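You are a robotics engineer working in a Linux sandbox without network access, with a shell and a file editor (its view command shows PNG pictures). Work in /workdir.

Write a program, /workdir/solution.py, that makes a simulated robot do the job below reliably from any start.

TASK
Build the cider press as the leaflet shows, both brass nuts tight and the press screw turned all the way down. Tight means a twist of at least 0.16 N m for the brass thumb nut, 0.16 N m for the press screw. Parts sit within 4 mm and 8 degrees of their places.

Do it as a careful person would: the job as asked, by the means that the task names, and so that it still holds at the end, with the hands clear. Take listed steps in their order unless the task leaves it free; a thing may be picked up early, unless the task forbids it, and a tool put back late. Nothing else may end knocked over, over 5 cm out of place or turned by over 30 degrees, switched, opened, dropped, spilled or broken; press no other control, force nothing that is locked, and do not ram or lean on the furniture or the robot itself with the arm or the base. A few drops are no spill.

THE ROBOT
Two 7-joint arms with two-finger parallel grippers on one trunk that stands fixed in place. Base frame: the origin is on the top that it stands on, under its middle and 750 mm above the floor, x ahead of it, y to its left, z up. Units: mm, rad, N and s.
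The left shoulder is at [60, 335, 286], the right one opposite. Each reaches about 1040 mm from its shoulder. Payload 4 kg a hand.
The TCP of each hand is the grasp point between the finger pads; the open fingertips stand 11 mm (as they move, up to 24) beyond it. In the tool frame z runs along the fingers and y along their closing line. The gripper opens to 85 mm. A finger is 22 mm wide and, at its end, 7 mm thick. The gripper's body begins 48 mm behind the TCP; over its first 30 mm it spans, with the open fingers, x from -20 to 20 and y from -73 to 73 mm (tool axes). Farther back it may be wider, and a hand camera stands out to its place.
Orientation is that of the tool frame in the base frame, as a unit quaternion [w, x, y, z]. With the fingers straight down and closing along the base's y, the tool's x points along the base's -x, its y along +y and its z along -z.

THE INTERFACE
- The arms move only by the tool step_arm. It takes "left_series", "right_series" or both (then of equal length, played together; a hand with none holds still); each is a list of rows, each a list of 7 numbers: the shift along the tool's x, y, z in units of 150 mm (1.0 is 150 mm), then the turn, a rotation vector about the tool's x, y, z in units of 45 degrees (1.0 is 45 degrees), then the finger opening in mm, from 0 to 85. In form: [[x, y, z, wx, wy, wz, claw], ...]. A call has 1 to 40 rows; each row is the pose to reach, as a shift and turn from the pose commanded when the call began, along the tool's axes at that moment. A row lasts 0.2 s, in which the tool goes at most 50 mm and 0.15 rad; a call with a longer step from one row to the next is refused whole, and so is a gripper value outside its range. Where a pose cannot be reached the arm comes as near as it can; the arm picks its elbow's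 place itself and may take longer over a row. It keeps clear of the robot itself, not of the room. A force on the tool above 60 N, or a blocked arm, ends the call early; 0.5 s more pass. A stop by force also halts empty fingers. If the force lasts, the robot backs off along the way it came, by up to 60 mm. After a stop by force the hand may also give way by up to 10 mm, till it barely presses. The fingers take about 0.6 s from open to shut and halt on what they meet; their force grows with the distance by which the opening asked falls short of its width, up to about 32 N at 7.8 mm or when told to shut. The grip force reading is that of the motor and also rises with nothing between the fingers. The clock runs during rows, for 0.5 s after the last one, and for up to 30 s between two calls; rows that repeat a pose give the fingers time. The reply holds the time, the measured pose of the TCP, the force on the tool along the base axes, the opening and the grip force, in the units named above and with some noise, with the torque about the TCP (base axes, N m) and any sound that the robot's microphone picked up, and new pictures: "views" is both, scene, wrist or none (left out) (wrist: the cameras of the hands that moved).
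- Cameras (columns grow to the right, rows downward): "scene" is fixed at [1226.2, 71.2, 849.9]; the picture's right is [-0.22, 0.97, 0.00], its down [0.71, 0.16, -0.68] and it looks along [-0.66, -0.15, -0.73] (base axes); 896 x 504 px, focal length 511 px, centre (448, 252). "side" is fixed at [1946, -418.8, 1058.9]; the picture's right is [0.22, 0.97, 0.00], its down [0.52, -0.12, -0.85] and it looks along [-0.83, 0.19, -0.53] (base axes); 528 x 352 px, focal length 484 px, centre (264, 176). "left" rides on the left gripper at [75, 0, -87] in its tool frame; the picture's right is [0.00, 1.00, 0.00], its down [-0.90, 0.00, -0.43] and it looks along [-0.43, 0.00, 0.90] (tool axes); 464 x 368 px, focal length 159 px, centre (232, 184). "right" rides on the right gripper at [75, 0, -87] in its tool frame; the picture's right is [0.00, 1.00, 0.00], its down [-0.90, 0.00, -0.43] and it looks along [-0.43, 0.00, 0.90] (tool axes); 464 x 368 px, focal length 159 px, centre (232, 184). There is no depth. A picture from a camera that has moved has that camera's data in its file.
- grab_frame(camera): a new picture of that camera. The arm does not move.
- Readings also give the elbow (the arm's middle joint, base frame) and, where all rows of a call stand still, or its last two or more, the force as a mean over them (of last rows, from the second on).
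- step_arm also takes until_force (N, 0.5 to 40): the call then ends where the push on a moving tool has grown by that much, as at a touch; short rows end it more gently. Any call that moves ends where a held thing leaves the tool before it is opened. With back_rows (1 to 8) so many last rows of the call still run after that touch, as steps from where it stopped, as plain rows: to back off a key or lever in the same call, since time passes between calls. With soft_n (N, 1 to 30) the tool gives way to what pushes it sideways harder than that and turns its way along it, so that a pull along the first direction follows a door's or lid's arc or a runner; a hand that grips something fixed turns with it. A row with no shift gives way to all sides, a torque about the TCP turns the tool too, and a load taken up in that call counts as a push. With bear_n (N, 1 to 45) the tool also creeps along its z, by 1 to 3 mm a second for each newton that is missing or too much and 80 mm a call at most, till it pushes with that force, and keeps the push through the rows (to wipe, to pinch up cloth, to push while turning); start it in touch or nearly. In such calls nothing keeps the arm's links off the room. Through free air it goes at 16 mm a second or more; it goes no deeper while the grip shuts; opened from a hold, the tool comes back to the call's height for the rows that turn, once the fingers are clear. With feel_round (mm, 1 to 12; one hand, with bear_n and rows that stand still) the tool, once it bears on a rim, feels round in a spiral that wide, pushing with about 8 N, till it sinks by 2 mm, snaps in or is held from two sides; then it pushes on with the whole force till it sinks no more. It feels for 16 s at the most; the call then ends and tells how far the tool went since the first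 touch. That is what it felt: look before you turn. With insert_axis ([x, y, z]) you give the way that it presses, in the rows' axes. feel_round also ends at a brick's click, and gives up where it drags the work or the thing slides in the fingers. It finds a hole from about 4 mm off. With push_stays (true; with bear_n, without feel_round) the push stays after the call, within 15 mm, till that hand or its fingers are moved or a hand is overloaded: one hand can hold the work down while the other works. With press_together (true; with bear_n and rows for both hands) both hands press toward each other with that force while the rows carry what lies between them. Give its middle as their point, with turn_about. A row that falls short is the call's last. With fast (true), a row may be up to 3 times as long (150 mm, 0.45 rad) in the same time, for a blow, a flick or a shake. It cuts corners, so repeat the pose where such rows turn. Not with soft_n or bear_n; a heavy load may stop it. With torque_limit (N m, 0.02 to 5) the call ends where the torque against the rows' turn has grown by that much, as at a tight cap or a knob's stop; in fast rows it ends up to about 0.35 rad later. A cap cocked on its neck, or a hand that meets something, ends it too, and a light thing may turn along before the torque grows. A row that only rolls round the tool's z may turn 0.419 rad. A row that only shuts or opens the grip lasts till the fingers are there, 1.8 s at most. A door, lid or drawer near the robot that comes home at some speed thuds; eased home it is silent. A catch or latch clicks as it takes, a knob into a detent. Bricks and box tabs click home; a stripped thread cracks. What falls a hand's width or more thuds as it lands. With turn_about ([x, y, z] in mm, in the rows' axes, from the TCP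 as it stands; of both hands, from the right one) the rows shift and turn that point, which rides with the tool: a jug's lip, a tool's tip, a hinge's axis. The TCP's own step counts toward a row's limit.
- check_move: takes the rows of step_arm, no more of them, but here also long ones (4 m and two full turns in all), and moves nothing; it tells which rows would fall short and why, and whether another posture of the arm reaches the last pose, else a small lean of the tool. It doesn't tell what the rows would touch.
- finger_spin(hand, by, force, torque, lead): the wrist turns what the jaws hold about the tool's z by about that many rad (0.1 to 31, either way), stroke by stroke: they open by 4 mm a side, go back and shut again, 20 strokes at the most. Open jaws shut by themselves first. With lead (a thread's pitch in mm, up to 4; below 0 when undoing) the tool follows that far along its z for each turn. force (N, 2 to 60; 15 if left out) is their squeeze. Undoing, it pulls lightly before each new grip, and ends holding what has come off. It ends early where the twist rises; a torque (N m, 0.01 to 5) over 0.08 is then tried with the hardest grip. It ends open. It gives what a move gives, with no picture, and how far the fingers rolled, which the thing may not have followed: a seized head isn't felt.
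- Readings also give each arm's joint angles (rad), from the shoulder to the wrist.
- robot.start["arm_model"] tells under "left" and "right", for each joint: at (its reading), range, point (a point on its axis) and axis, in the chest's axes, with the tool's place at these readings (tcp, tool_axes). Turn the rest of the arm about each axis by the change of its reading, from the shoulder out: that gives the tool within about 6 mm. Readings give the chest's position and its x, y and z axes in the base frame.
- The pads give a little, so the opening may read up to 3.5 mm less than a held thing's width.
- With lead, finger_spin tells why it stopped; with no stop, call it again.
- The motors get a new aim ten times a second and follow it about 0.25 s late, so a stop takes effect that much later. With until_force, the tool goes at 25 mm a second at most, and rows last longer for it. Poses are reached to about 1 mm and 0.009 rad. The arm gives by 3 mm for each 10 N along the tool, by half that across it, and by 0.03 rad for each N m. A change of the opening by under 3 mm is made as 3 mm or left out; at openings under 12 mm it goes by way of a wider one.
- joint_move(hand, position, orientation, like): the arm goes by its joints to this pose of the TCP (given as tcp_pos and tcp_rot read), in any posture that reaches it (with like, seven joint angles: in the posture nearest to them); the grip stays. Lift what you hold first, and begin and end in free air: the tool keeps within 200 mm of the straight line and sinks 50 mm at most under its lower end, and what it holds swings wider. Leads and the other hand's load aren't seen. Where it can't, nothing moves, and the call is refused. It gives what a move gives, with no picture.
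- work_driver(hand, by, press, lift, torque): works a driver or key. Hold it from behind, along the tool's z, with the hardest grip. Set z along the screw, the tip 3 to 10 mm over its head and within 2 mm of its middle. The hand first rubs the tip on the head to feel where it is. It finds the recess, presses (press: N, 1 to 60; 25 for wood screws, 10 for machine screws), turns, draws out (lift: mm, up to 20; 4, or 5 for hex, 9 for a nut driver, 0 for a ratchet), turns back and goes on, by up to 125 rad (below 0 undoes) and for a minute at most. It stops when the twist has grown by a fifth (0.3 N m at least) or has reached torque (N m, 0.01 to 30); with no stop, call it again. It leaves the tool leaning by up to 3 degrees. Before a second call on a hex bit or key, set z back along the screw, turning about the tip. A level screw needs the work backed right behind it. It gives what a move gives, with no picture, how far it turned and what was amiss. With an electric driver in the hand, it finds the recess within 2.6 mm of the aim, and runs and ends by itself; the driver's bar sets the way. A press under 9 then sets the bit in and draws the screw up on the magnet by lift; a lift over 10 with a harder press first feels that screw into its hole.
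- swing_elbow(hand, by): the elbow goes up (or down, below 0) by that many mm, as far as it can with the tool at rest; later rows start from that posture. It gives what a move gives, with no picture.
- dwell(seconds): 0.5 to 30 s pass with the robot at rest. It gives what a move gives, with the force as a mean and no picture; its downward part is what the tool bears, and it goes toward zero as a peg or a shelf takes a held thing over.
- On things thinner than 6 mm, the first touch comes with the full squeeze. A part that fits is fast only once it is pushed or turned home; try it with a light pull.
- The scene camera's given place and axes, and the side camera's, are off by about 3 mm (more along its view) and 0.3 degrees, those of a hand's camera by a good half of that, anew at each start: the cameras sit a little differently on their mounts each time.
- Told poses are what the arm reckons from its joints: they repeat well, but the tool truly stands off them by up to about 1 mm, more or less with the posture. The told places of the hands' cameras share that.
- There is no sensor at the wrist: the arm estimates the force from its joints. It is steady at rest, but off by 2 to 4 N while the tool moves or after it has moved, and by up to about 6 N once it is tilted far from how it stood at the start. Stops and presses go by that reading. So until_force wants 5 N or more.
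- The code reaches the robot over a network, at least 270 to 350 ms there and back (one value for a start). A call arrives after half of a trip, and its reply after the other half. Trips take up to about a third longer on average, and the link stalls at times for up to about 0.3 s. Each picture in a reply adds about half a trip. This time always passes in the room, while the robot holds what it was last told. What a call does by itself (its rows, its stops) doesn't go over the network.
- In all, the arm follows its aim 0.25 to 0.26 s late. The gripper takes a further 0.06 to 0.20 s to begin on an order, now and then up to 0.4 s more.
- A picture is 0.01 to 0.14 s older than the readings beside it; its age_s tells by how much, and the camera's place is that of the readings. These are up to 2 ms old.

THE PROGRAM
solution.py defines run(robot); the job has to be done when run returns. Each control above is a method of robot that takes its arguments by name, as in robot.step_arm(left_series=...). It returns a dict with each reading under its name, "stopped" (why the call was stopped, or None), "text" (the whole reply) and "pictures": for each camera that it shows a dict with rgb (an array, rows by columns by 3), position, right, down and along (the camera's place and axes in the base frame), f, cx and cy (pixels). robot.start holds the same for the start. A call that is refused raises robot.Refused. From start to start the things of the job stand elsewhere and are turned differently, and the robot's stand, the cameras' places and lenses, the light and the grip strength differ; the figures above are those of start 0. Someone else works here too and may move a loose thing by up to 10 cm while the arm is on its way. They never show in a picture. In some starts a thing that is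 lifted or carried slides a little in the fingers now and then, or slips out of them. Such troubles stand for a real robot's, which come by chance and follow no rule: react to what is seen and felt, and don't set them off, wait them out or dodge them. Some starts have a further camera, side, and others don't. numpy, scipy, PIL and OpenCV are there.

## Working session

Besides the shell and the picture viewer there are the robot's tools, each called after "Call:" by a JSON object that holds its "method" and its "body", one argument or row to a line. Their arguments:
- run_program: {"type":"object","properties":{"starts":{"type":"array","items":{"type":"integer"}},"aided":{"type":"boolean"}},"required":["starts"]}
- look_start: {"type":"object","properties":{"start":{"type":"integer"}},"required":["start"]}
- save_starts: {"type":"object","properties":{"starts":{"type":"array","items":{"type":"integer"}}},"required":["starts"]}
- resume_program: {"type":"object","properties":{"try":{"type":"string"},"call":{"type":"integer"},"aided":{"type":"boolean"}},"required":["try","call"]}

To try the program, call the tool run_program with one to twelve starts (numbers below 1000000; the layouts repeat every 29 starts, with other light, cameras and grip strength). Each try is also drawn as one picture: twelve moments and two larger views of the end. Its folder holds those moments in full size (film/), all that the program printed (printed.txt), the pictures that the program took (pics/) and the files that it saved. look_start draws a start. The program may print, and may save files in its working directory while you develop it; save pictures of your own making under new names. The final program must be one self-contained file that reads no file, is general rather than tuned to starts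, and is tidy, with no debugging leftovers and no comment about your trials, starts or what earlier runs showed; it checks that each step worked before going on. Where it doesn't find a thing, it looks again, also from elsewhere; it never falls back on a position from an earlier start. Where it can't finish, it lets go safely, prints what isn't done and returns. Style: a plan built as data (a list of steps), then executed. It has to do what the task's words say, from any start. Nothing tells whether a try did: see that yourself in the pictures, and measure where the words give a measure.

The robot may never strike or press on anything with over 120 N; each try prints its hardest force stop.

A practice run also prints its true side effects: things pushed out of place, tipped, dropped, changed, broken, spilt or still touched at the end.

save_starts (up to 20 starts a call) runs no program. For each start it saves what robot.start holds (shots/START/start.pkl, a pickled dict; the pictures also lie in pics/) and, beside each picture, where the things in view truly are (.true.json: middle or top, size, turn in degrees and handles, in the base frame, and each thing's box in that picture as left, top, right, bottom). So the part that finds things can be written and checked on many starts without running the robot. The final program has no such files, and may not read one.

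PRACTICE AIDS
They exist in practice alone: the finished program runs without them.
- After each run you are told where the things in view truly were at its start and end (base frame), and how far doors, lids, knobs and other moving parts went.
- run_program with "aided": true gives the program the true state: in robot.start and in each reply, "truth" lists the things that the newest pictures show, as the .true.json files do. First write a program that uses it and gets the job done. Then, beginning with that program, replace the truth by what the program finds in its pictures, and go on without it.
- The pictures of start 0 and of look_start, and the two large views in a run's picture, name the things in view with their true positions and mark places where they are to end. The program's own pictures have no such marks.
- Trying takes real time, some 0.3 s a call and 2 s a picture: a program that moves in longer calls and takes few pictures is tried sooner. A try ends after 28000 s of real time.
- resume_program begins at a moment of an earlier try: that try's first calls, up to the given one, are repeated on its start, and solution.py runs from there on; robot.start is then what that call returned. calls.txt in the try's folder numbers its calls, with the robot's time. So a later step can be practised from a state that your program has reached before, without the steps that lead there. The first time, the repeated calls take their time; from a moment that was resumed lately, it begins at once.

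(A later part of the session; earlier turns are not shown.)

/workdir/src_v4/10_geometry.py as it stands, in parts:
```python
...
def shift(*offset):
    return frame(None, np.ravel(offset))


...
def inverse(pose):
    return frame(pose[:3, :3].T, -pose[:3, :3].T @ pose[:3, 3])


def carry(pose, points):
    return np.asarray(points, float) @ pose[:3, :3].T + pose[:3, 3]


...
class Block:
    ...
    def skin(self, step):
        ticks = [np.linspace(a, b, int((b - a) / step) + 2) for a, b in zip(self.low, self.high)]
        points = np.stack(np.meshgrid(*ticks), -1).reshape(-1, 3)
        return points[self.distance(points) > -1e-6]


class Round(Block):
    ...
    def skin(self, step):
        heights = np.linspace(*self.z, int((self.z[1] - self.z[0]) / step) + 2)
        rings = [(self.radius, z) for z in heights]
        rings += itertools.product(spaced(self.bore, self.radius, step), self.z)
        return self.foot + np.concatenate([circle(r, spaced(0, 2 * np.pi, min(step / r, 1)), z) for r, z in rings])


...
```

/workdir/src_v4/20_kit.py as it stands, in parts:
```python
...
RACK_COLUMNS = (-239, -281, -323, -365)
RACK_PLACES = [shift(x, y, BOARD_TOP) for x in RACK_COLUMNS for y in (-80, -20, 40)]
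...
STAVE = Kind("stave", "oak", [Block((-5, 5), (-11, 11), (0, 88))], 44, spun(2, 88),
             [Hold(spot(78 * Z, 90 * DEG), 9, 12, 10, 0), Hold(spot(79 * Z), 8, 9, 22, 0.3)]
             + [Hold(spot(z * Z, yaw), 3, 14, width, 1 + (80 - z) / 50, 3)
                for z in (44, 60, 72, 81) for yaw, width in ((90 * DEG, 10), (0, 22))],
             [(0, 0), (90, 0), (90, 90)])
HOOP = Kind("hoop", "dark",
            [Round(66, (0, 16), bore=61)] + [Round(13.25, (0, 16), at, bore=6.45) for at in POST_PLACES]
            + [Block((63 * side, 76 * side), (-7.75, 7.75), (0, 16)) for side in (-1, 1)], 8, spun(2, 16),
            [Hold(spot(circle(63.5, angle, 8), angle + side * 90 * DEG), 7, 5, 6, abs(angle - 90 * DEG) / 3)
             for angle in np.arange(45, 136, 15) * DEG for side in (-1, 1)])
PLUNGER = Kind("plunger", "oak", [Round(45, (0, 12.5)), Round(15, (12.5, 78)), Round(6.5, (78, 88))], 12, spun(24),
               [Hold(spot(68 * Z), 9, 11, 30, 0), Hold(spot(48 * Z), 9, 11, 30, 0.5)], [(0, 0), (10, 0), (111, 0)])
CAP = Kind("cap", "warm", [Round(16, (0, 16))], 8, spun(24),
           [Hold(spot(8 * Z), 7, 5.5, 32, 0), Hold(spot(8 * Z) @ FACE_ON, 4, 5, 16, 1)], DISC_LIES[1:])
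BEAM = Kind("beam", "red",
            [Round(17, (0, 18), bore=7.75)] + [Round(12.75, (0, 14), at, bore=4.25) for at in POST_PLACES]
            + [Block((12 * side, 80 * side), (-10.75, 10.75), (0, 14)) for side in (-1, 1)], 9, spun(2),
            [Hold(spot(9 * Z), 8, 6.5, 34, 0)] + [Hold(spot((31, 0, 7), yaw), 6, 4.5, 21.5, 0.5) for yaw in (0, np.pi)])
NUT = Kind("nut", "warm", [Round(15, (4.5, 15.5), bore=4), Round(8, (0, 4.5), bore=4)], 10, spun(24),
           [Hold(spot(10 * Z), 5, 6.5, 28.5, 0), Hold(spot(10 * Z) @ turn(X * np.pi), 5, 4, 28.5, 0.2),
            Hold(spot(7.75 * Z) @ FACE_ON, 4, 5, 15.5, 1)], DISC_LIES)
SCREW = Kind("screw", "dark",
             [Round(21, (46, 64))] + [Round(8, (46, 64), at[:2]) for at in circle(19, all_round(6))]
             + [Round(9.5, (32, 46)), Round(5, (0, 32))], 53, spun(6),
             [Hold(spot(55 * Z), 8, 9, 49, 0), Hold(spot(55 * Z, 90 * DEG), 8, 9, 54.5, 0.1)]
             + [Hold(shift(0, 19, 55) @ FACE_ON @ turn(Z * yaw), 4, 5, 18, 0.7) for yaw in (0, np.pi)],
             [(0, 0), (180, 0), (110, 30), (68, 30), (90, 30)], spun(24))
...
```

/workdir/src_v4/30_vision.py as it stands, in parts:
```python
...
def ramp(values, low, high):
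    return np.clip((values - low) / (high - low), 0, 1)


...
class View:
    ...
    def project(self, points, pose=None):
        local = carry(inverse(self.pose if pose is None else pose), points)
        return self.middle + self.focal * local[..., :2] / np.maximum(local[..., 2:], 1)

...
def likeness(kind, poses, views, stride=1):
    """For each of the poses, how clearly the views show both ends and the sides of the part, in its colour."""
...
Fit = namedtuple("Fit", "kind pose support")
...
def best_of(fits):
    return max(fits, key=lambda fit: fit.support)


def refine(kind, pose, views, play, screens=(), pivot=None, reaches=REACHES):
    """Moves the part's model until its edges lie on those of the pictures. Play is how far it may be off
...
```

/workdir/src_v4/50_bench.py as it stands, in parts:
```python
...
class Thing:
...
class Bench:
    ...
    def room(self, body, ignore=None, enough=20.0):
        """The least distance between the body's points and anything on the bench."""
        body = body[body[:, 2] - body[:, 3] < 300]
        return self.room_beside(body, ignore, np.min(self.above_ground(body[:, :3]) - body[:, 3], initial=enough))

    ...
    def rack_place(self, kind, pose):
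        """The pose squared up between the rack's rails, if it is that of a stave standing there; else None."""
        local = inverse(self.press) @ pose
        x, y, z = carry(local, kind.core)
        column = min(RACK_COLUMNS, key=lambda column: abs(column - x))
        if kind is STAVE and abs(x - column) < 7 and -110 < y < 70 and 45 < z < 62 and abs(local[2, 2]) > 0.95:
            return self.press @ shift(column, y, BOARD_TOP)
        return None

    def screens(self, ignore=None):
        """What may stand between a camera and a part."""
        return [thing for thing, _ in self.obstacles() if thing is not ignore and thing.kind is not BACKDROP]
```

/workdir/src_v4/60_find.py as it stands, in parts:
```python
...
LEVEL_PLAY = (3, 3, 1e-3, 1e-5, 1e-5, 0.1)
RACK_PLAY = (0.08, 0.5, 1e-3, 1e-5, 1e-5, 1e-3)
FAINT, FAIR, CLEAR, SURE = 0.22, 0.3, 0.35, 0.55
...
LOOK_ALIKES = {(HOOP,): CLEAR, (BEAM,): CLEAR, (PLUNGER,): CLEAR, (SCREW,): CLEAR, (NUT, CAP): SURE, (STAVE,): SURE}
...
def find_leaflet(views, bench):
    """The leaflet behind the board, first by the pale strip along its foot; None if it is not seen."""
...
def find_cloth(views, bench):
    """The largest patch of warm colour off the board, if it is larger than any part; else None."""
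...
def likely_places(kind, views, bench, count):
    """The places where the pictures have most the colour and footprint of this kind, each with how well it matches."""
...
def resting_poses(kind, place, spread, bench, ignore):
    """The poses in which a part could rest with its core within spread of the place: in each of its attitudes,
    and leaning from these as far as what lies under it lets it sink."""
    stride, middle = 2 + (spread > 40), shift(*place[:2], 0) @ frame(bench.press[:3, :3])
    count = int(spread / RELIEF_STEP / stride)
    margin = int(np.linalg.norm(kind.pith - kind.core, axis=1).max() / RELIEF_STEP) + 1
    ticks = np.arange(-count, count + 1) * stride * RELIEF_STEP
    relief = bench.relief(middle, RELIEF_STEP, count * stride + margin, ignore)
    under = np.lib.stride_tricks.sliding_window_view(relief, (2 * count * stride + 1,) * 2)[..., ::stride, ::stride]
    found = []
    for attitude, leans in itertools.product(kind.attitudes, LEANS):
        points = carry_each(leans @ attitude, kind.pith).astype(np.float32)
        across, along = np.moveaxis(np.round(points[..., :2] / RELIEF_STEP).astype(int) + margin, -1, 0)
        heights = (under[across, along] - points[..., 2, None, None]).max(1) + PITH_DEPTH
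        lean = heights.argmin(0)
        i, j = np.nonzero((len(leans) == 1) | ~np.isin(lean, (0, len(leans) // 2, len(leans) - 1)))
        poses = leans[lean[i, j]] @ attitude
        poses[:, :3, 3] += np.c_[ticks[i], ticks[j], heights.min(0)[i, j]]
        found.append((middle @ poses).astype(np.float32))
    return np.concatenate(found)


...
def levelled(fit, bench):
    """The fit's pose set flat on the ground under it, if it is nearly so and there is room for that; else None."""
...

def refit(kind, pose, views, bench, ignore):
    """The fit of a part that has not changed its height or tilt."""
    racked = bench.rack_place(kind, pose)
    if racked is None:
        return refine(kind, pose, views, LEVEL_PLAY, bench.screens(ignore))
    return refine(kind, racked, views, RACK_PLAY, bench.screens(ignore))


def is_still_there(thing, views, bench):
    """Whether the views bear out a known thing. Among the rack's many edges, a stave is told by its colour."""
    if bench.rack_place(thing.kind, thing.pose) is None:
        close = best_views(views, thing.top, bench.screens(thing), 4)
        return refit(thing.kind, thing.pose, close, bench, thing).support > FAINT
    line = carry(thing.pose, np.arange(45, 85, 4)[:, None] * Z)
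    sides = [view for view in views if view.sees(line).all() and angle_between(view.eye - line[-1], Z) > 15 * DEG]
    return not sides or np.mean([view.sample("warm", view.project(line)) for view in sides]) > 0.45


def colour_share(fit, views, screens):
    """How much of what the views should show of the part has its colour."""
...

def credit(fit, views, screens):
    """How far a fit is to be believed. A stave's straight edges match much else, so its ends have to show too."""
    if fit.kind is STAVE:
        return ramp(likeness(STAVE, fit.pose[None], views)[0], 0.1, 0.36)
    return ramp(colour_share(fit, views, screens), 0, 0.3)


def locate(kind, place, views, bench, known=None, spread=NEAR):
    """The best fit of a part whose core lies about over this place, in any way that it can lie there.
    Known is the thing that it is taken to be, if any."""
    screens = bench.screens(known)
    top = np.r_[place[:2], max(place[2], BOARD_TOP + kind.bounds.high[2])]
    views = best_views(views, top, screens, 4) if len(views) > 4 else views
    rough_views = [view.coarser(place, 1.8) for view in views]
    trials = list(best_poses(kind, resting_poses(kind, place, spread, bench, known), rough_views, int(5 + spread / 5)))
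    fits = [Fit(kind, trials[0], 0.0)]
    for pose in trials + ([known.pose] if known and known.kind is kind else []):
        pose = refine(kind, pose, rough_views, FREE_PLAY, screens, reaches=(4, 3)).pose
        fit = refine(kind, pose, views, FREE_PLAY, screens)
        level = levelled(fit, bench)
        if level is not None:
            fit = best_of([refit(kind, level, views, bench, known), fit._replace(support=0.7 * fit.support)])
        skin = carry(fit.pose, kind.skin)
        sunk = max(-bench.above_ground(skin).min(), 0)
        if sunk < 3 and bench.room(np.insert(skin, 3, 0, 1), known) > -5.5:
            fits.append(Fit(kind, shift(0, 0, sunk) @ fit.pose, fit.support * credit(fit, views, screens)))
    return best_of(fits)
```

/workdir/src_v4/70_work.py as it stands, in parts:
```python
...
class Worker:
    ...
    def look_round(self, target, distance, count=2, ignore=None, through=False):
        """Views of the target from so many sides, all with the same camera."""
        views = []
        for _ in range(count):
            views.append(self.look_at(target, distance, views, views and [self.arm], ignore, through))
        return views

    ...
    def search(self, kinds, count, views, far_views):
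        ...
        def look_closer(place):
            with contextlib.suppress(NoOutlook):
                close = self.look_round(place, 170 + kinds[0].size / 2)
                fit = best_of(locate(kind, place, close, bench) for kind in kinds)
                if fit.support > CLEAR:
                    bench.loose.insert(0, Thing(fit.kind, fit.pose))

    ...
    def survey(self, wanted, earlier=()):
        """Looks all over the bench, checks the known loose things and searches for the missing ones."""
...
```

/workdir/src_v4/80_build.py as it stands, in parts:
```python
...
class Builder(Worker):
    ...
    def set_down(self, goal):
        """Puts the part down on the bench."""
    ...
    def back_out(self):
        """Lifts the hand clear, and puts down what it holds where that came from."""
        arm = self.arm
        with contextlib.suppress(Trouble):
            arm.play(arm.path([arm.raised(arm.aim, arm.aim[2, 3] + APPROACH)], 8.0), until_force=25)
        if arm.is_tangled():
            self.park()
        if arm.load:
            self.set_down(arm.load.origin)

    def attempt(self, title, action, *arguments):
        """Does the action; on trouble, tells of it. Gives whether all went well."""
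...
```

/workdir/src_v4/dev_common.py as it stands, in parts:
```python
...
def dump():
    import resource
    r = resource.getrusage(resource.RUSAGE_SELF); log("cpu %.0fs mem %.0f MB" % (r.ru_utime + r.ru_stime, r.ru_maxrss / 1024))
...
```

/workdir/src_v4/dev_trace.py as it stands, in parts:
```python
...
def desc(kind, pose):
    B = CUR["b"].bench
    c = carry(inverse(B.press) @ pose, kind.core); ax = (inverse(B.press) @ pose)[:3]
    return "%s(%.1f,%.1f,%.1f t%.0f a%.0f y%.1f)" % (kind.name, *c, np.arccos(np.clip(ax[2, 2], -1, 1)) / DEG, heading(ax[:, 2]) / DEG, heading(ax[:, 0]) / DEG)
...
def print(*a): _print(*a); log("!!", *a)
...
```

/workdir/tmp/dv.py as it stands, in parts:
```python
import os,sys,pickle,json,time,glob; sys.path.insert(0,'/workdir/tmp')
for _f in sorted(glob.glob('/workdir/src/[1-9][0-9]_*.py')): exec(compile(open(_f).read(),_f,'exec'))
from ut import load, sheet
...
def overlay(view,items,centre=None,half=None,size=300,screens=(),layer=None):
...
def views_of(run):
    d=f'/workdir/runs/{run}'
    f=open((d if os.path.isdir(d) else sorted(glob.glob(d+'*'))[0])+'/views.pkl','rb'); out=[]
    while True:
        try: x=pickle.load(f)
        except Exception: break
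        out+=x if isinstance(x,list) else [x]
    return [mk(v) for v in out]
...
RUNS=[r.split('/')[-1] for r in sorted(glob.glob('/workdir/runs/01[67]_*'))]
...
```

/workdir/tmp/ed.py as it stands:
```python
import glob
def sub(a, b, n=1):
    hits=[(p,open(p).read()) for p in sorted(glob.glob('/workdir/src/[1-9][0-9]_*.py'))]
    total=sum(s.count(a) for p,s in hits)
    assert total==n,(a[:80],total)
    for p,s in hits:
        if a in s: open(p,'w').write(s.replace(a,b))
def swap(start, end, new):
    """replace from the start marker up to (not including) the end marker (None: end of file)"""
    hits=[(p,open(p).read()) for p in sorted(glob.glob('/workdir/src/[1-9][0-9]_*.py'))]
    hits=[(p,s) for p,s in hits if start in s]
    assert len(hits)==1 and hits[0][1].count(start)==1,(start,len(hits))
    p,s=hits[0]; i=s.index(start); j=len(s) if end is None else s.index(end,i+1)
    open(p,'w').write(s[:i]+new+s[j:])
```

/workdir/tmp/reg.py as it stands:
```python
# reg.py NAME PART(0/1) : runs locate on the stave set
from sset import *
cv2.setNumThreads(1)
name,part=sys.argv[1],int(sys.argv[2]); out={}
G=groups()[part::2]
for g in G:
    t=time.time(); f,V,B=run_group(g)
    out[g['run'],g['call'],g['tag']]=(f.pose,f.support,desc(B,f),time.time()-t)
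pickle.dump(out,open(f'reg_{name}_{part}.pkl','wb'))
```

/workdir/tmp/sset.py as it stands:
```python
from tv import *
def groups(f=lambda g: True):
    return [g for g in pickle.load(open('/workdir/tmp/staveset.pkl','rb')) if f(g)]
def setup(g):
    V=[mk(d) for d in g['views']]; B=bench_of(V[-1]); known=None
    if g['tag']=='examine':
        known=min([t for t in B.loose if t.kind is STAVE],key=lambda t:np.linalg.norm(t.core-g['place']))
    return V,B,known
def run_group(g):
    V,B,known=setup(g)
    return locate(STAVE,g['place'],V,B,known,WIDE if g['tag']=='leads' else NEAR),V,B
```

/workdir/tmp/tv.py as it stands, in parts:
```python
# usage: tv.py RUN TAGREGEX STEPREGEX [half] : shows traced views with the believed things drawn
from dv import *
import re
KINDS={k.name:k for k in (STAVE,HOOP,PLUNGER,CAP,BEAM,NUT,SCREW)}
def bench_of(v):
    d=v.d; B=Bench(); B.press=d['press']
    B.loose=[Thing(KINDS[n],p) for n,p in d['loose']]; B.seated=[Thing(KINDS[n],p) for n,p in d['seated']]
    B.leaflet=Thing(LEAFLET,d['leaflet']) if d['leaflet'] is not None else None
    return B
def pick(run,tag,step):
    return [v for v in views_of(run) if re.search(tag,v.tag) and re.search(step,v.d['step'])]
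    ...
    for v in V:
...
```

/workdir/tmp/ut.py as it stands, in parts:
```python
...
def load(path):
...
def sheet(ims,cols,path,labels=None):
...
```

```bash
cd /workdir/tmp && cat > e4.py <<'E'
from ed import *
sub('''        lean = heights.argmin(0)
        i, j = np.nonzero((len(leans) == 1) | ~np.isin(lean, (0, len(leans) // 2, len(leans) - 1)))
        poses = leans[lean[i, j]] @ attitude
        poses[:, :3, 3] += np.c_[ticks[i], ticks[j], heights.min(0)[i, j]]
''','''        rests = heights == ndimage.minimum_filter1d(heights, 3, axis=0)
        rests[[0, len(leans) // 2, -1]] &= len(leans) == 1
        lean, i, j = np.nonzero(rests)
        poses = leans[lean] @ attitude
        poses[:, :3, 3] += np.c_[ticks[i], ticks[j], heights[rests]]
''')
sub('RACK_PLAY = (0.08, 0.5, 1e-3, 1e-5, 1e-5, 1e-3)','RACK_PLAY = (0.2, 2, 1e-3, 0.003, 0.01, 0.03)')
swap('def refit(kind, pose','def is_still_there','''def refit(kind, pose, views, bench, ignore):
    """The fit of a part that has not changed its height or tilt."""
    return refine(kind, pose, views, LEVEL_PLAY, bench.screens(ignore))


''')
swap('def credit(fit','def locate','''def credit(fit, views, bench, ignore):
    """How far a fit is to be believed. A stave's straight edges match much else, so its ends have to show too,
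    unless the rack hides its foot."""
    if fit.kind is STAVE and bench.rack_place(STAVE, fit.pose) is None:
        return ramp(likeness(STAVE, fit.pose[None], views)[0], 0.1, 0.36)
    return ramp(colour_share(fit, views, bench.screens(ignore)), 0, 0.3 + 0.2 * (fit.kind is STAVE))


''')
sub('''        level = levelled(fit, bench)
        if level is not None:
''','''        racked, level = bench.rack_place(kind, fit.pose), levelled(fit, bench)
        if racked is not None:
            fit = refine(kind, racked, views, RACK_PLAY, screens)
        elif level is not None:
''')
sub('''        if sunk < 3 and bench.room(np.insert(skin, 3, 0, 1), known) > -5.5:
            fits.append(Fit(kind, shift(0, 0, sunk) @ fit.pose, fit.support * credit(fit, views, screens)))
''','''        lower = skin[np.argsort(skin[:, 2])[:len(skin) * 3 // 4]]
        if sunk < 3 and bench.room(np.insert(lower, 3, 0, 1), known) > -5.5:
            fits.append(Fit(kind, shift(0, 0, sunk) @ fit.pose, fit.support * credit(fit, views, bench, known)))
''')
sub('''        x, y, z = carry(local, kind.core)
        column = min(RACK_COLUMNS, key=lambda column: abs(column - x))
        if kind is STAVE and abs(x - column) < 7 and -110 < y < 70 and 45 < z < 62 and abs(local[2, 2]) > 0.95:
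''','''        x, y, z = max(carry(local, [0 * Z, 2 * kind.core]), key=lambda end: end[2])
        column = min(RACK_COLUMNS, key=lambda column: abs(column - x))
        if kind is STAVE and abs(x - column) < 8 and -110 < y < 70 and 88 < z < 114 and abs(local[2, 2]) > 0.95:
''')
E
python e4.py && (OMP_NUM_THREADS=1 python reg.py new 0 & OMP_NUM_THREADS=1 python reg.py new 1; wait) ; cat > cmp.py <<'E'
import pickle,sys,numpy as np
L=lambda n:{**pickle.load(open(f'reg_{n}_0.pkl','rb')),**pickle.load(open(f'reg_{n}_1.pkl','rb'))}
A,B=L(sys.argv[1]),L(sys.argv[2])
print('time',sum(v[3] for v in A.values()),sum(v[3] for v in B.values()))
for k in sorted(A):
    a,b=A[k],B[k]; d=np.linalg.norm((a[0]@[0,0,44,1]-b[0]@[0,0,44,1]))
    if (d>2 or abs(a[1]-b[1])>.08) and max(a[1],b[1])>.22: print(k[0][2:].replace('_start','/'),k[1],k[2][:5],a[2][5:],"%.2f"%a[1],'->',b[2][5:],"%.2f"%b[1])
E
python cmp.py old new
```

```text
Still running in the background as job /tmp/bash_jobs.1000/d2cbd02b137e (pid 5667).
```

```bash
cat /tmp/bash_jobs.1000/d2cbd02b137e/rc 2>/dev/null; cat /tmp/bash_jobs.1000/d2cbd02b137e/stdout /tmp/bash_jobs.1000/d2cbd02b137e/stderr; ps aux | grep reg.py | head; ls -la /workdir/tmp/reg_*
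```

```text
0
time 983.7677454948425 1186.723106622696
5/1 142 look_ (37.1,38.4,85.3 t2 a123 y43.1) 0.25 -> (35.8,36.5,85.9 t4 a69 y26.3) 0.21
5/1 147 look_ (-28.7,81.2,35.0 t91 a0 y90.0) 0.18 -> (-12.8,79.1,39.5 t117 a13 y90.0) 0.28
5/1 255 leads (4.7,80.5,39.6 t113 a7 y90.3) 0.16 -> (-4.1,83.2,28.5 t90 a0 y90.1) 0.29
5/1 268 look_ (-278.7,-72.0,106.0 t92 a91 y-179.2) 0.09 -> (-278.9,-71.6,107.9 t102 a91 y-179.0) 0.22
5/1 483 look_ (23.5,80.3,38.5 t104 a5 y90.1) 0.06 -> (3.5,77.1,47.4 t66 a-9 y89.9) 0.24
5/3 381 exami (-204.0,-72.7,46.7 t117 a103 y-85.7) 0.01 -> (-281.2,-79.5,53.0 t0 a-38 y-3.1) 0.55
5/8 233 leads (-281.0,38.1,53.0 t0 a5 y-0.0) 0.35 -> (-280.6,38.2,53.0 t0 a125 y-0.8) 0.45
5/8 503 look_ (-363.3,-59.5,53.4 t2 a-107 y-1.7) 0.24 -> (-363.4,-58.6,107.0 t91 a89 y179.1) 0.14
5/8 509 look_ (-363.1,29.1,108.1 t48 a90 y179.8) 0.29 -> (-363.0,27.5,118.0 t59 a90 y179.8) 0.29
6/1 112 leads (-239.0,-79.8,53.0 t0 a-153 y-0.0) 0.35 -> (-238.9,-79.9,53.0 t0 a-179 y0.2) 0.45
6/1 118 look_ (-238.8,-80.0,53.1 t1 a131 y4.1) 0.41 -> (-239.1,-79.3,53.0 t0 a51 y3.1) 0.52
6/1 246 leads (-239.0,-79.3,53.0 t0 a-28 y0.0) 0.22 -> (-238.9,-79.3,53.0 t0 a1 y0.8) 0.40
6/1 252 look_ (-239.3,-79.4,65.0 t1 a-137 y0.0) 0.46 -> (-238.9,-78.7,53.0 t0 a-144 y3.1) 0.55
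6/1 257 exami (-240.6,-78.4,62.5 t2 a174 y3.4) 0.44 -> (-239.1,-78.9,53.1 t1 a179 y1.5) 0.43
6/1 336 leads (-282.5,19.8,65.7 t1 a-86 y0.5) 0.21 -> (-281.2,18.9,53.1 t1 a179 y-1.0) 0.26
6/1 342 look_ (-266.6,-81.0,65.8 t3 a-138 y0.8) 0.30 -> (-255.8,-80.8,61.3 t25 a-178 y-0.3) 0.49
6/1 438 leads (-274.7,-78.3,38.7 t115 a-4 y-165.3) 0.19 -> (-258.7,-79.9,57.2 t29 a177 y-2.6) 0.56
6/1 448 leads (-272.8,-83.4,41.9 t122 a3 y171.5) 0.14 -> (-259.2,-80.2,58.2 t29 a176 y-3.3) 0.53
6/1 458 look_ (-275.5,-74.2,25.9 t87 a170 y123.1) 0.07 -> (-257.9,-79.7,56.2 t30 a177 y-2.7) 0.65
6/1 567 leads (-281.0,-80.3,53.0 t0 a-149 y-0.0) 0.25 -> (-259.0,-80.6,56.9 t30 a179 y-3.0) 0.56
6/1 572 look_ (-287.8,-87.4,65.8 t11 a109 y4.2) 0.16 -> (-285.5,-80.0,56.4 t7 a172 y-0.7) 0.27
6/1 582 leads (-267.4,-87.3,54.6 t17 a138 y32.6) 0.12 -> (-259.6,-81.3,57.2 t30 a-180 y-4.9) 0.48
6/1 587 look_ (-273.3,-69.9,27.0 t90 a162 y54.1) 0.11 -> (-257.0,-81.4,56.8 t32 a179 y-4.6) 0.39
6/1 592 look_ (-275.5,-87.8,28.1 t98 a12 y-129.2) 0.18 -> (-280.2,-85.3,54.2 t13 a157 y10.3) 0.29
6/1 755 leads (-286.2,-80.2,64.8 t6 a-179 y0.3) 0.26 -> (-258.9,-80.8,56.9 t31 a-180 y-3.2) 0.55
6/1 760 look_ (-281.0,-86.0,53.0 t0 a-171 y0.0) 0.15 -> (-285.6,-88.9,57.2 t10 a122 y10.2) 0.33
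6/1 770 leads (-281.0,-79.0,53.0 t0 a180 y-0.0) 0.15 -> (-259.4,-81.3,57.0 t30 a-179 y-4.7) 0.51
6/1 791 look_ (-266.4,-81.5,63.3 t12 a-144 y-6.5) 0.20 -> (-257.9,-80.8,51.9 t32 a-179 y7.5) 0.47
6/1 875 leads (-276.1,-88.0,30.1 t103 a11 y-145.3) 0.12 -> (-259.1,-80.8,56.2 t31 a-179 y6.4) 0.44
6/1 887 leads (-288.7,-88.4,62.0 t8 a134 y-7.6) 0.13 -> (-258.7,-80.9,56.2 t31 a-179 y-3.0) 0.56
6/1 892 look_ (-284.4,-83.7,67.0 t2 a166 y-2.3) 0.15 -> (-258.2,-81.1,55.7 t31 a-179 y-1.4) 0.65
6/1 897 look_ (-273.4,-81.3,66.9 t2 a-128 y-0.3) 0.25 -> (-258.9,-81.3,56.5 t31 a-179 y-0.5) 0.59
6/1 981 leads (-200.7,40.2,66.7 t4 a-173 y24.1) 0.08 -> (-259.2,-81.1,56.9 t30 a-179 y-3.2) 0.42
6/1 993 leads (-281.0,-80.9,53.0 t0 a-85 y-0.0) 0.10 -> (-259.0,-80.8,56.9 t31 a-179 y-3.6) 0.56
6/1 1005 look_ (-276.9,-79.8,27.9 t103 a-2 y178.7) 0.39 -> (-275.5,-80.7,51.3 t27 a-179 y0.9) 0.37
6/1 1078 leads (-278.4,-79.0,28.4 t83 a177 y156.5) 0.17 -> (-259.3,-81.2,56.6 t31 a-179 y-3.8) 0.58
6/3 327 leads (-281.0,38.8,53.0 t0 a-177 y-0.0) 0.34 -> (-281.3,38.7,53.0 t0 a-173 y-2.5) 0.53
6/3 331 look_ (-282.9,42.1,63.2 t3 a121 y1.0) 0.50 -> (-281.1,39.3,53.0 t0 a174 y0.6) 0.56
6/5 145 leads (-239.0,38.6,53.0 t0 a155 y0.0) 0.47 -> (-239.3,38.7,53.0 t0 a149 y1.7) 0.57
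6/5 150 look_ (-239.0,38.9,53.0 t0 a-16 y0.0) 0.48 -> (-239.0,38.9,53.0 t0 a4 y0.3) 0.59
6/9 173 leads (-281.0,-20.3,53.0 t0 a22 y-0.0) 0.28 -> (-280.5,-20.3,53.0 t0 a167 y-1.7) 0.50
6/9 279 leads (-323.0,39.3,53.0 t0 a-105 y-0.0) 0.31 -> (-322.9,39.2,53.0 t0 a-177 y-0.7) 0.53
6/9 284 look_ (-324.4,40.2,63.6 t2 a159 y3.2) 0.49 -> (-323.1,39.3,53.0 t0 a-125 y4.0) 0.56
6/9 289 exami (-323.9,40.8,63.2 t2 a-91 y-0.1) 0.44 -> (-323.4,35.5,53.0 t0 a179 y0.1) 0.56
6/9 337 leads (-326.0,92.9,21.2 t89 a92 y-178.3) 0.48 -> (-323.9,92.6,20.0 t90 a92 y-178.5) 0.36
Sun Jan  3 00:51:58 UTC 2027
agent     5701  0.0  0.0   4320  2676 ?        S    01:20   0:00 grep reg.py
-rw-r--r-- 1 agent agent 30217 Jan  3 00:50 /workdir/tmp/reg_new_0.pkl
-rw-r--r-- 1 agent agent 30225 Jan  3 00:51 /workdir/tmp/reg_new_1.pkl
-rw-r--r-- 1 agent agent 30213 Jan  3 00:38 /workdir/tmp/reg_old_0.pkl
-rw-r--r-- 1 agent agent 30214 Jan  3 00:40 /workdir/tmp/reg_old_1.pkl
```

```bash
cd /workdir/tmp && cat > t.py <<'E'
from sset import *
G=groups(lambda g:(g['run'],g['call']) in (('026_start9',289),('026_start9',284),('025_start3',381),('026_start9',337)))
pickle.dump(G,open('s2.pkl','wb'))
R={**pickle.load(open('reg_new_0.pkl','rb')),**pickle.load(open('reg_new_1.pkl','rb'))}
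ims=[];lab=[]
for g in G:
    V,B,k=setup(g); pose=R[g['run'],g['call'],g['tag']][0]
    print(g['run'],g['call'],carry(inverse(B.press),g['place']),k and desc(B,k))
    for v in V[:4]:
        ims.append(Image.fromarray(overlay(v,[(STAVE,pose)],centre=carry(pose,STAVE.core),half=70,size=370,screens=B.screens(k)))); lab.append("%s %d"%(g['tag'],g['call']))
sheet(ims,4,'a.png',lab)
E
python t.py
```

```text
025_start3 381 [-221.21  -75.5    54.02] stave(-281.0,-80.0,53.0 t0 a0 y-0.0)
026_start9 284 [-322.92   39.2    51.41] None
026_start9 289 [-324.03   40.28   63.8 ] stave(-324.4,40.2,63.6 t2 a159 y3.2)
026_start9 337 [-322.77   38.05   30.01] None
```

View /workdir/tmp/a.png

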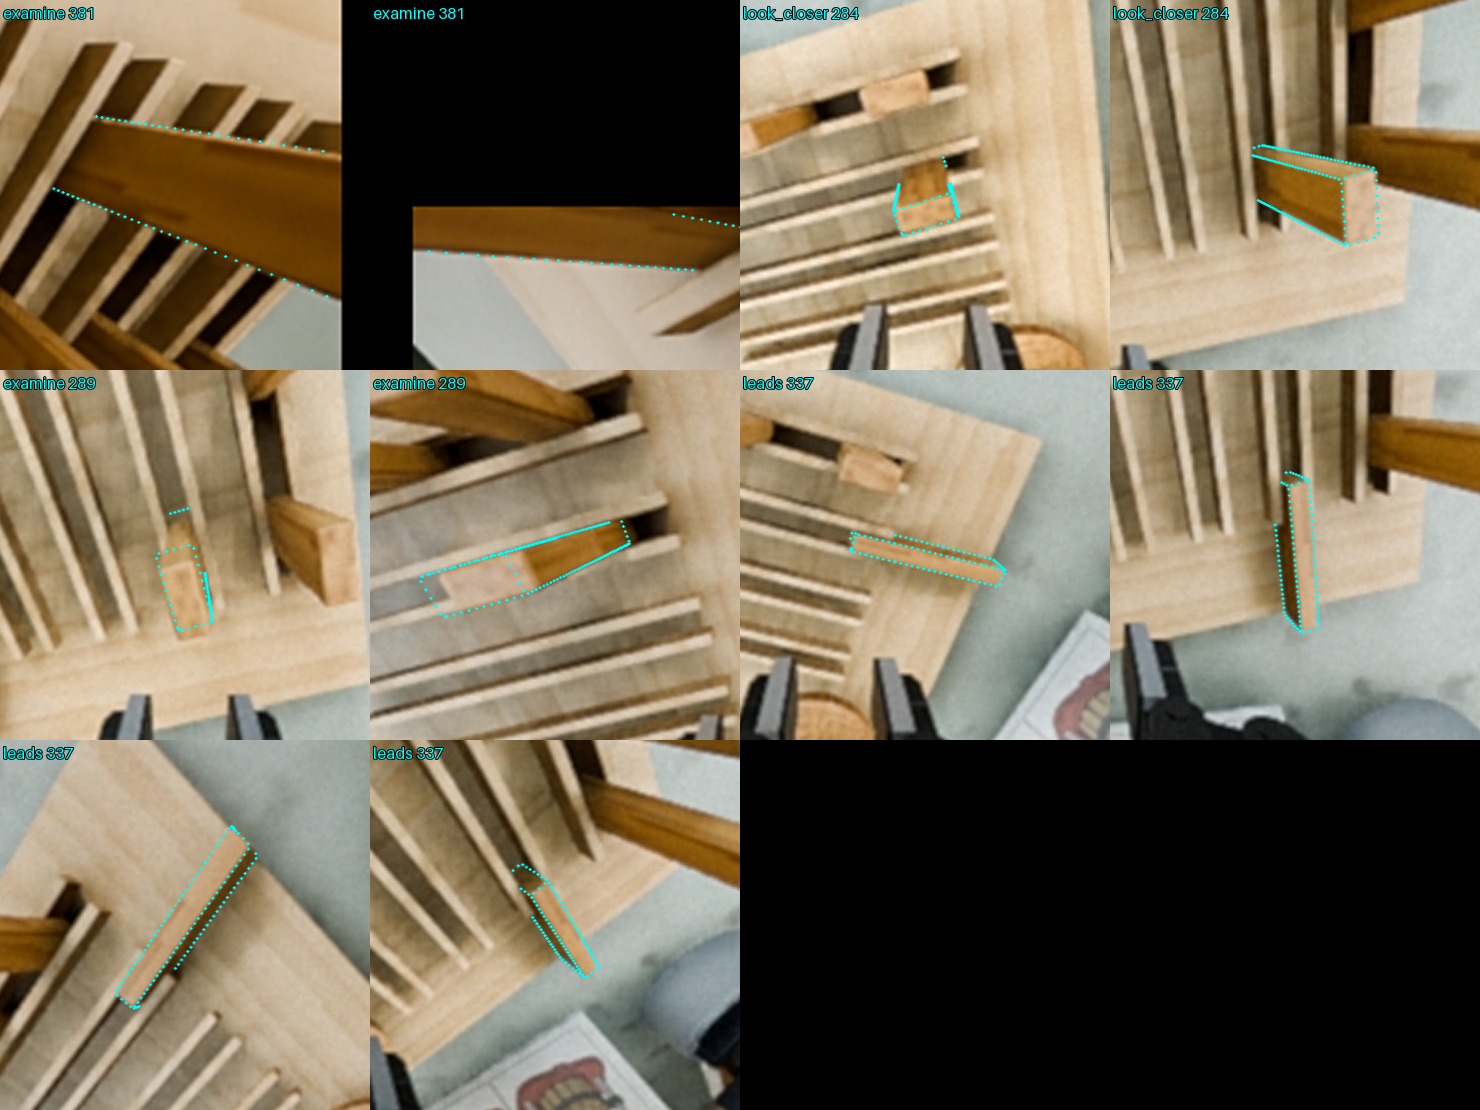

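```bash
cd /workdir/tmp && cat > t.py <<'E'
from sset import *
G=[g for g in pickle.load(open('s2.pkl','rb')) if g['call'] in (284,289)]+[g for g in pickle.load(open('s1.pkl','rb')) if g['call'] in (118,257)]
for g in G:
    V,B,k=setup(g); sc=B.screens(k); x,y0=(-323,39.3) if g['run'][-1]=='9' else (-239,-79.5)
    print(g['call'])
    for dy in (-8,-5,-2,0,2,5,8):
        f=refine(STAVE,B.press@shift(x,y0+dy,9),V,RACK_PLAY,sc)
        print("  ",dy,desc(B,f),"sup %.2f like %.2f colour %.2f"%(f.support,likeness(STAVE,f.pose[None],V)[0],colour_share(f,V,sc)))
E
python t.py
```

```text
284
   -8 stave(-323.0,31.7,53.0 t0 a14 y0.0) sup 0.16 like 0.14 colour 0.57
   -5 stave(-323.0,39.4,53.0 t0 a-177 y1.4) sup 0.51 like 0.33 colour 0.66
   -2 stave(-323.0,39.4,53.0 t0 a-175 y1.3) sup 0.51 like 0.33 colour 0.65
   0 stave(-323.0,39.4,53.0 t0 a-174 y1.3) sup 0.51 like 0.33 colour 0.65
   2 stave(-323.0,39.5,53.0 t0 a-173 y1.3) sup 0.51 like 0.32 colour 0.65
   5 stave(-323.0,45.6,53.0 t0 a-5 y-0.2) sup 0.21 like 0.17 colour 0.62
   8 stave(-323.0,45.8,53.0 t0 a-9 y-0.2) sup 0.21 like 0.17 colour 0.61
289
   -8 stave(-323.3,34.1,53.0 t0 a-180 y-0.0) sup 0.53 like 0.33 colour 0.52
   -5 stave(-323.4,35.2,53.0 t0 a179 y0.1) sup 0.57 like 0.34 colour 0.52
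   -2 stave(-323.3,38.6,53.0 t1 a-179 y1.5) sup 0.51 like 0.35 colour 0.45
   0 stave(-323.3,39.2,53.0 t1 a-179 y1.7) sup 0.53 like 0.34 colour 0.44
   2 stave(-323.3,39.3,53.0 t1 a-178 y1.7) sup 0.53 like 0.34 colour 0.44
   5 stave(-323.3,40.3,53.0 t1 a-178 y1.7) sup 0.50 like 0.32 colour 0.43
   8 stave(-323.3,44.6,53.0 t1 a-178 y2.4) sup 0.42 like 0.33 colour 0.40
118
   -8 stave(-239.1,-87.0,53.0 t0 a-179 y1.3) sup 0.39 like 0.29 colour 0.52
   -5 stave(-239.1,-80.8,53.0 t0 a-180 y1.1) sup 0.46 like 0.40 colour 0.59
   -2 stave(-239.1,-79.8,53.0 t0 a179 y1.8) sup 0.48 like 0.43 colour 0.60
   0 stave(-239.1,-79.5,53.0 t0 a179 y1.8) sup 0.50 like 0.43 colour 0.61
   2 stave(-239.1,-79.4,53.0 t0 a-180 y1.8) sup 0.50 like 0.42 colour 0.61
   5 stave(-239.2,-78.7,53.0 t0 a-179 y1.9) sup 0.48 like 0.41 colour 0.61
   8 stave(-239.1,-70.3,53.0 t0 a-179 y0.7) sup 0.32 like 0.26 colour 0.52
257
   -8 stave(-239.0,-87.7,53.0 t0 a-179 y0.4) sup 0.08 like 0.14 colour 0.57
   -5 stave(-239.1,-80.2,53.0 t1 a180 y0.1) sup 0.23 like 0.25 colour 0.73
   -2 stave(-239.1,-78.9,53.0 t1 a178 y1.6) sup 0.43 like 0.34 colour 0.73
   0 stave(-239.1,-78.9,53.0 t1 a179 y1.6) sup 0.42 like 0.34 colour 0.73
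   2 stave(-239.1,-78.9,53.0 t1 a179 y1.5) sup 0.42 like 0.35 colour 0.73
   5 stave(-239.1,-74.3,53.0 t1 a-178 y-0.5) sup 0.20 like 0.19 colour 0.72
   8 stave(-239.1,-74.1,53.0 t0 a-178 y-0.5) sup 0.19 like 0.19 colour 0.72
```

```bash
cd /workdir/tmp && cat > e5.py <<'E'
from ed import *
sub('close = self.look_round(place, 170 + kinds[0].size / 2)','close = self.look_round(place, 170 + kinds[0].size / 2, 3)')
sub('''        """Lifts the hand clear, and puts down what it holds where that came from."""''','''        """Lifts the hand clear, and puts down what it holds where that came from, to be looked for anew."""''')
sub('''            self.set_down(arm.load.origin)
''','''            self.set_down(arm.load.origin)
            self.bench.lost.append(self.bench.loose.pop(0))
''')
E
python e5.py; sed -i "s#glob.glob('/workdir/src/\[1-9\]#glob.glob('/workdir/'+os.environ.get('SRC','src')+'/[1-9]#" dv.py; head -3 dv.py
ls ../runs | tr '\n' ' '
cat > reg2.py <<'E'
from tv import *
cv2.setNumThreads(1)
out={}
for run in sorted(glob.glob('/workdir/runs/02[235]_*')):
    run=run.split('/')[-1]
    try: V=views_of(run)
    except Exception as e: continue
    i=0
    while i<len(V)-1:
        v,w=V[i],V[i+1]
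        if v.tag==w.tag=='examine' and 'loose' in v.d and 'stave' not in v.d['step']:
            B=bench_of(w); kind=[k for n,k in KINDS.items() if ' '+n in v.d['step'].split(' on ')[0]+' '][0]
            kinds=next(k for k in LOOK_ALIKES if kind in k)
            c=[t for t in B.loose if t.kind in kinds]
            if c:
                t=min(c,key=lambda t:sum(np.linalg.norm(x.project(t.core)-x.middle) for x in (v,w)))
                t0=time.time(); f=best_of(locate(k,t.core,[v,w],B,t) for k in kinds)
                out[run,w.d['call']]=(f.pose,f.support,desc(B,f),time.time()-t0,carry(f.pose,f.kind.core))
            i+=2
        else: i+=1
pickle.dump(out,open(f'reg2_{sys.argv[1]}.pkl','wb'))
E
(SRC=src_v4 OMP_NUM_THREADS=1 python reg2.py old & OMP_NUM_THREADS=1 python reg2.py new; wait)
python - <<'E'
import pickle,numpy as np
A,B=[pickle.load(open(f'/workdir/tmp/reg2_{n}.pkl','rb')) for n in ('old','new')]
print(len(A),sum(v[3] for v in A.values()),sum(v[3] for v in B.values()))
for k in A:
    a,b=A[k],B[k]
    if np.linalg.norm(a[4]-b[4])>1 or abs(a[1]-b[1])>.05: print(k,a[2],"%.2f"%a[1],b[2],"%.2f"%b[1])
E
```

```text
import os,sys,pickle,json,time,glob; sys.path.insert(0,'/workdir/tmp')
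for _f in sorted(glob.glob('/workdir/'+os.environ.get('SRC','src')+'/[1-9][0-9]_*.py')): exec(compile(open(_f).read(),_f,'exec'))
from ut import load, sheet
003_start0 004_start0 005_start0 006_start0 006_start4 007_start0 008_start0 009_start0 010_start0 011_start0 012_start0 013_start0 014_start1 014_start10 014_start2 014_start3 014_start4 014_start5 014_start7 014_start8 015_start10 015_start4 016_start10 017_start29 017_start33 017_start35 017_start38 017_start41 017_start42 017_start46 017_start48 017_start52 017_start55 018_start0 018_start2 018_start7 019_start7 020_start0 020_start2 020_start4 020_start7 021_start0 021_start1 021_start2 021_start4 021_start7 022_start0 022_start2 022_start3 022_start5 022_start8 023_start58 023_start62 023_start64 023_start65 023_start67 023_start68 024_start10 024_start17 024_start24 024_start9 025_start0 025_start1 025_start2 025_start3 025_start5 025_start8 026_start1 026_start10 026_start3 026_start5 026_start8 026_start9 0 0 0
```

```bash
cd /workdir/tmp && python - <<'E'
from tv import *
import collections
for run in ('022_start0','023_start62','025_start2'):
    V=views_of(run); print(run,collections.Counter((v.tag,v.d.get('step','')[:14]) for v in V))
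E
ls -la ../runs/02[123]*/views.pkl
```

```text
Traceback (most recent call last):
  File "<stdin>", line 4, in <module>
  File "/workdir/tmp/dv.py", line 25, in views_of
    f=open((d if os.path.isdir(d) else sorted(glob.glob(d+'*'))[0])+'/views.pkl','rb'); out=[]
FileNotFoundError: [Errno 2] No such file or directory: '/workdir/runs/022_start0/views.pkl'
ls: cannot access '../runs/02[123]*/views.pkl': No such file or directory
```

```bash
cd /workdir/tmp && ls -la ../runs/*/views.pkl | awk '{print $5,$9}' | tr '\n' ';'; echo; cat t_d7.py | head -40; ls -t *.py | head -20 | tr '\n' ' '
```

```text
18468033 ../runs/007_start0/views.pkl;5129465 ../runs/008_start0/views.pkl;10257467 ../runs/009_start0/views.pkl;6154083 ../runs/010_start0/views.pkl;4102980 ../runs/011_start0/views.pkl;10257094 ../runs/012_start0/views.pkl;6667434 ../runs/013_start0/views.pkl;5 ../runs/014_start1/views.pkl;5 ../runs/014_start10/views.pkl;5 ../runs/014_start2/views.pkl;5 ../runs/014_start3/views.pkl;5 ../runs/014_start4/views.pkl;5 ../runs/014_start5/views.pkl;5 ../runs/014_start7/views.pkl;5 ../runs/014_start8/views.pkl;1915325 ../runs/015_start10/views.pkl;1915325 ../runs/015_start4/views.pkl;10120780 ../runs/016_start10/views.pkl;10120780 ../runs/017_start29/views.pkl;10120780 ../runs/017_start33/views.pkl;10120780 ../runs/017_start35/views.pkl;10120780 ../runs/017_start38/views.pkl;10120780 ../runs/017_start41/views.pkl;10120780 ../runs/017_start42/views.pkl;10120780 ../runs/017_start46/views.pkl;10120780 ../runs/017_start48/views.pkl;10120780 ../runs/017_start52/views.pkl;10120780 ../runs/017_start55/views.pkl;0 ../runs/024_start10/views.pkl;0 ../runs/024_start17/views.pkl;0 ../runs/024_start24/views.pkl;0 ../runs/024_start9/views.pkl;59069124 ../runs/025_start0/views.pkl;91662648 ../runs/025_start1/views.pkl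;38685367 ../runs/025_start2/views.pkl;66308388 ../runs/025_start3/views.pkl;87367762 ../runs/025_start5/views.pkl;84108138 ../runs/025_start8/views.pkl;312197092 ../runs/026_start1/views.pkl;104570055 ../runs/026_start10/views.pkl;40754463 ../runs/026_start3/views.pkl;41787374 ../runs/026_start5/views.pkl;39203586 ../runs/026_start8/views.pkl;44889204 ../runs/026_start9/views.pkl;
# wide search for dropped non-stave parts
from t_d1 import *
NAME={'hoop':HOOP,'plunger':PLUNGER,'cap':CAP,'beam':BEAM,'nut':NUT,'screw':SCREW}
out=[]
for run in sys.argv[2:]:
    for s,at,vs in drops(run,'put'):
        kind=next(k for n,k in NAME.items() if re.search(r'^put (the )?'+n,s))
        B=bench_of(vs[0]); t=time.time()
        T=truth_of(vs,kind.name)
        f=locate(kind,at,vs,B,spread=WIDE)
        print(run[-1],desc(B,f),'s%.2f m%.2f %.0fs'%(f.support,likeness(kind,f.pose[None],vs)[0],time.time()-t),'at',carry(inverse(B.press),at)[:2].round(),[(carry(inverse(B.press),x['centre']).round().tolist(),x.get('tilt')) for x in T],flush=True)
        out.append((run,s,kind.name,f.pose,f.support))
pickle.dump(out,open(sys.argv[1],'wb'))
reg2.py dv.py e5.py t.py cmp.py e4.py reg.py sset.py mkset.py t8.py e3.py t7.py e2.py dry.py e1.py t6.py t5.py t4.py t3.py t2.py 
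```

```bash
cd /workdir/tmp && cat > reg2.py <<'E'
from tv import *
cv2.setNumThreads(1)
out={}
for run in RUNS[1::2]:
    B,V,far,T=survey(run)
    B.loose=[Thing(STAVE,B.press@p) for p in RACK_PLACES]
    B.leaflet=find_leaflet(V+far,B); B.cloth=find_cloth(V+far,B)
    for kinds,n in (((HOOP,),1),((BEAM,),1),((PLUNGER,),1),((SCREW,),1),((NUT,CAP),3)):
        for k,(place,m) in enumerate(likely_places(kinds[0],V+far,B,n)):
            t0=time.time(); f=best_of(locate(kind,place,V,B) for kind in kinds)
            out[run,kinds[0].name,k]=(f.pose,f.support,desc(B,f),time.time()-t0,carry(f.pose,f.kind.core))
            if f.support>CLEAR: B.loose.append(Thing(f.kind,f.pose))
pickle.dump(out,open(f'reg2_{sys.argv[1]}.pkl','wb'))
E
(SRC=src_v4 OMP_NUM_THREADS=1 timeout 560 python reg2.py old & OMP_NUM_THREADS=1 timeout 560 python reg2.py new; wait)
python - <<'E'
import pickle,numpy as np
A,B=[pickle.load(open(f'/workdir/tmp/reg2_{n}.pkl','rb')) for n in ('old','new')]
print(len(A),sum(v[3] for v in A.values()),sum(v[3] for v in B.values()))
for k in A:
    a,b=A[k],B[k]
    if np.linalg.norm(a[4]-b[4])>1 or abs(a[1]-b[1])>.05: print(k,a[2],"%.2f"%a[1],b[2],"%.2f"%b[1])
E
```

```text
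35 113.4746778011322 135.4773406982422
('017_start29', 'nut', 1) nut(359.6,-162.8,14.6 t41 a-89 y-90.0) 0.30 cap(357.2,-161.5,17.7 t57 a-89 y-64.9) 0.30
```

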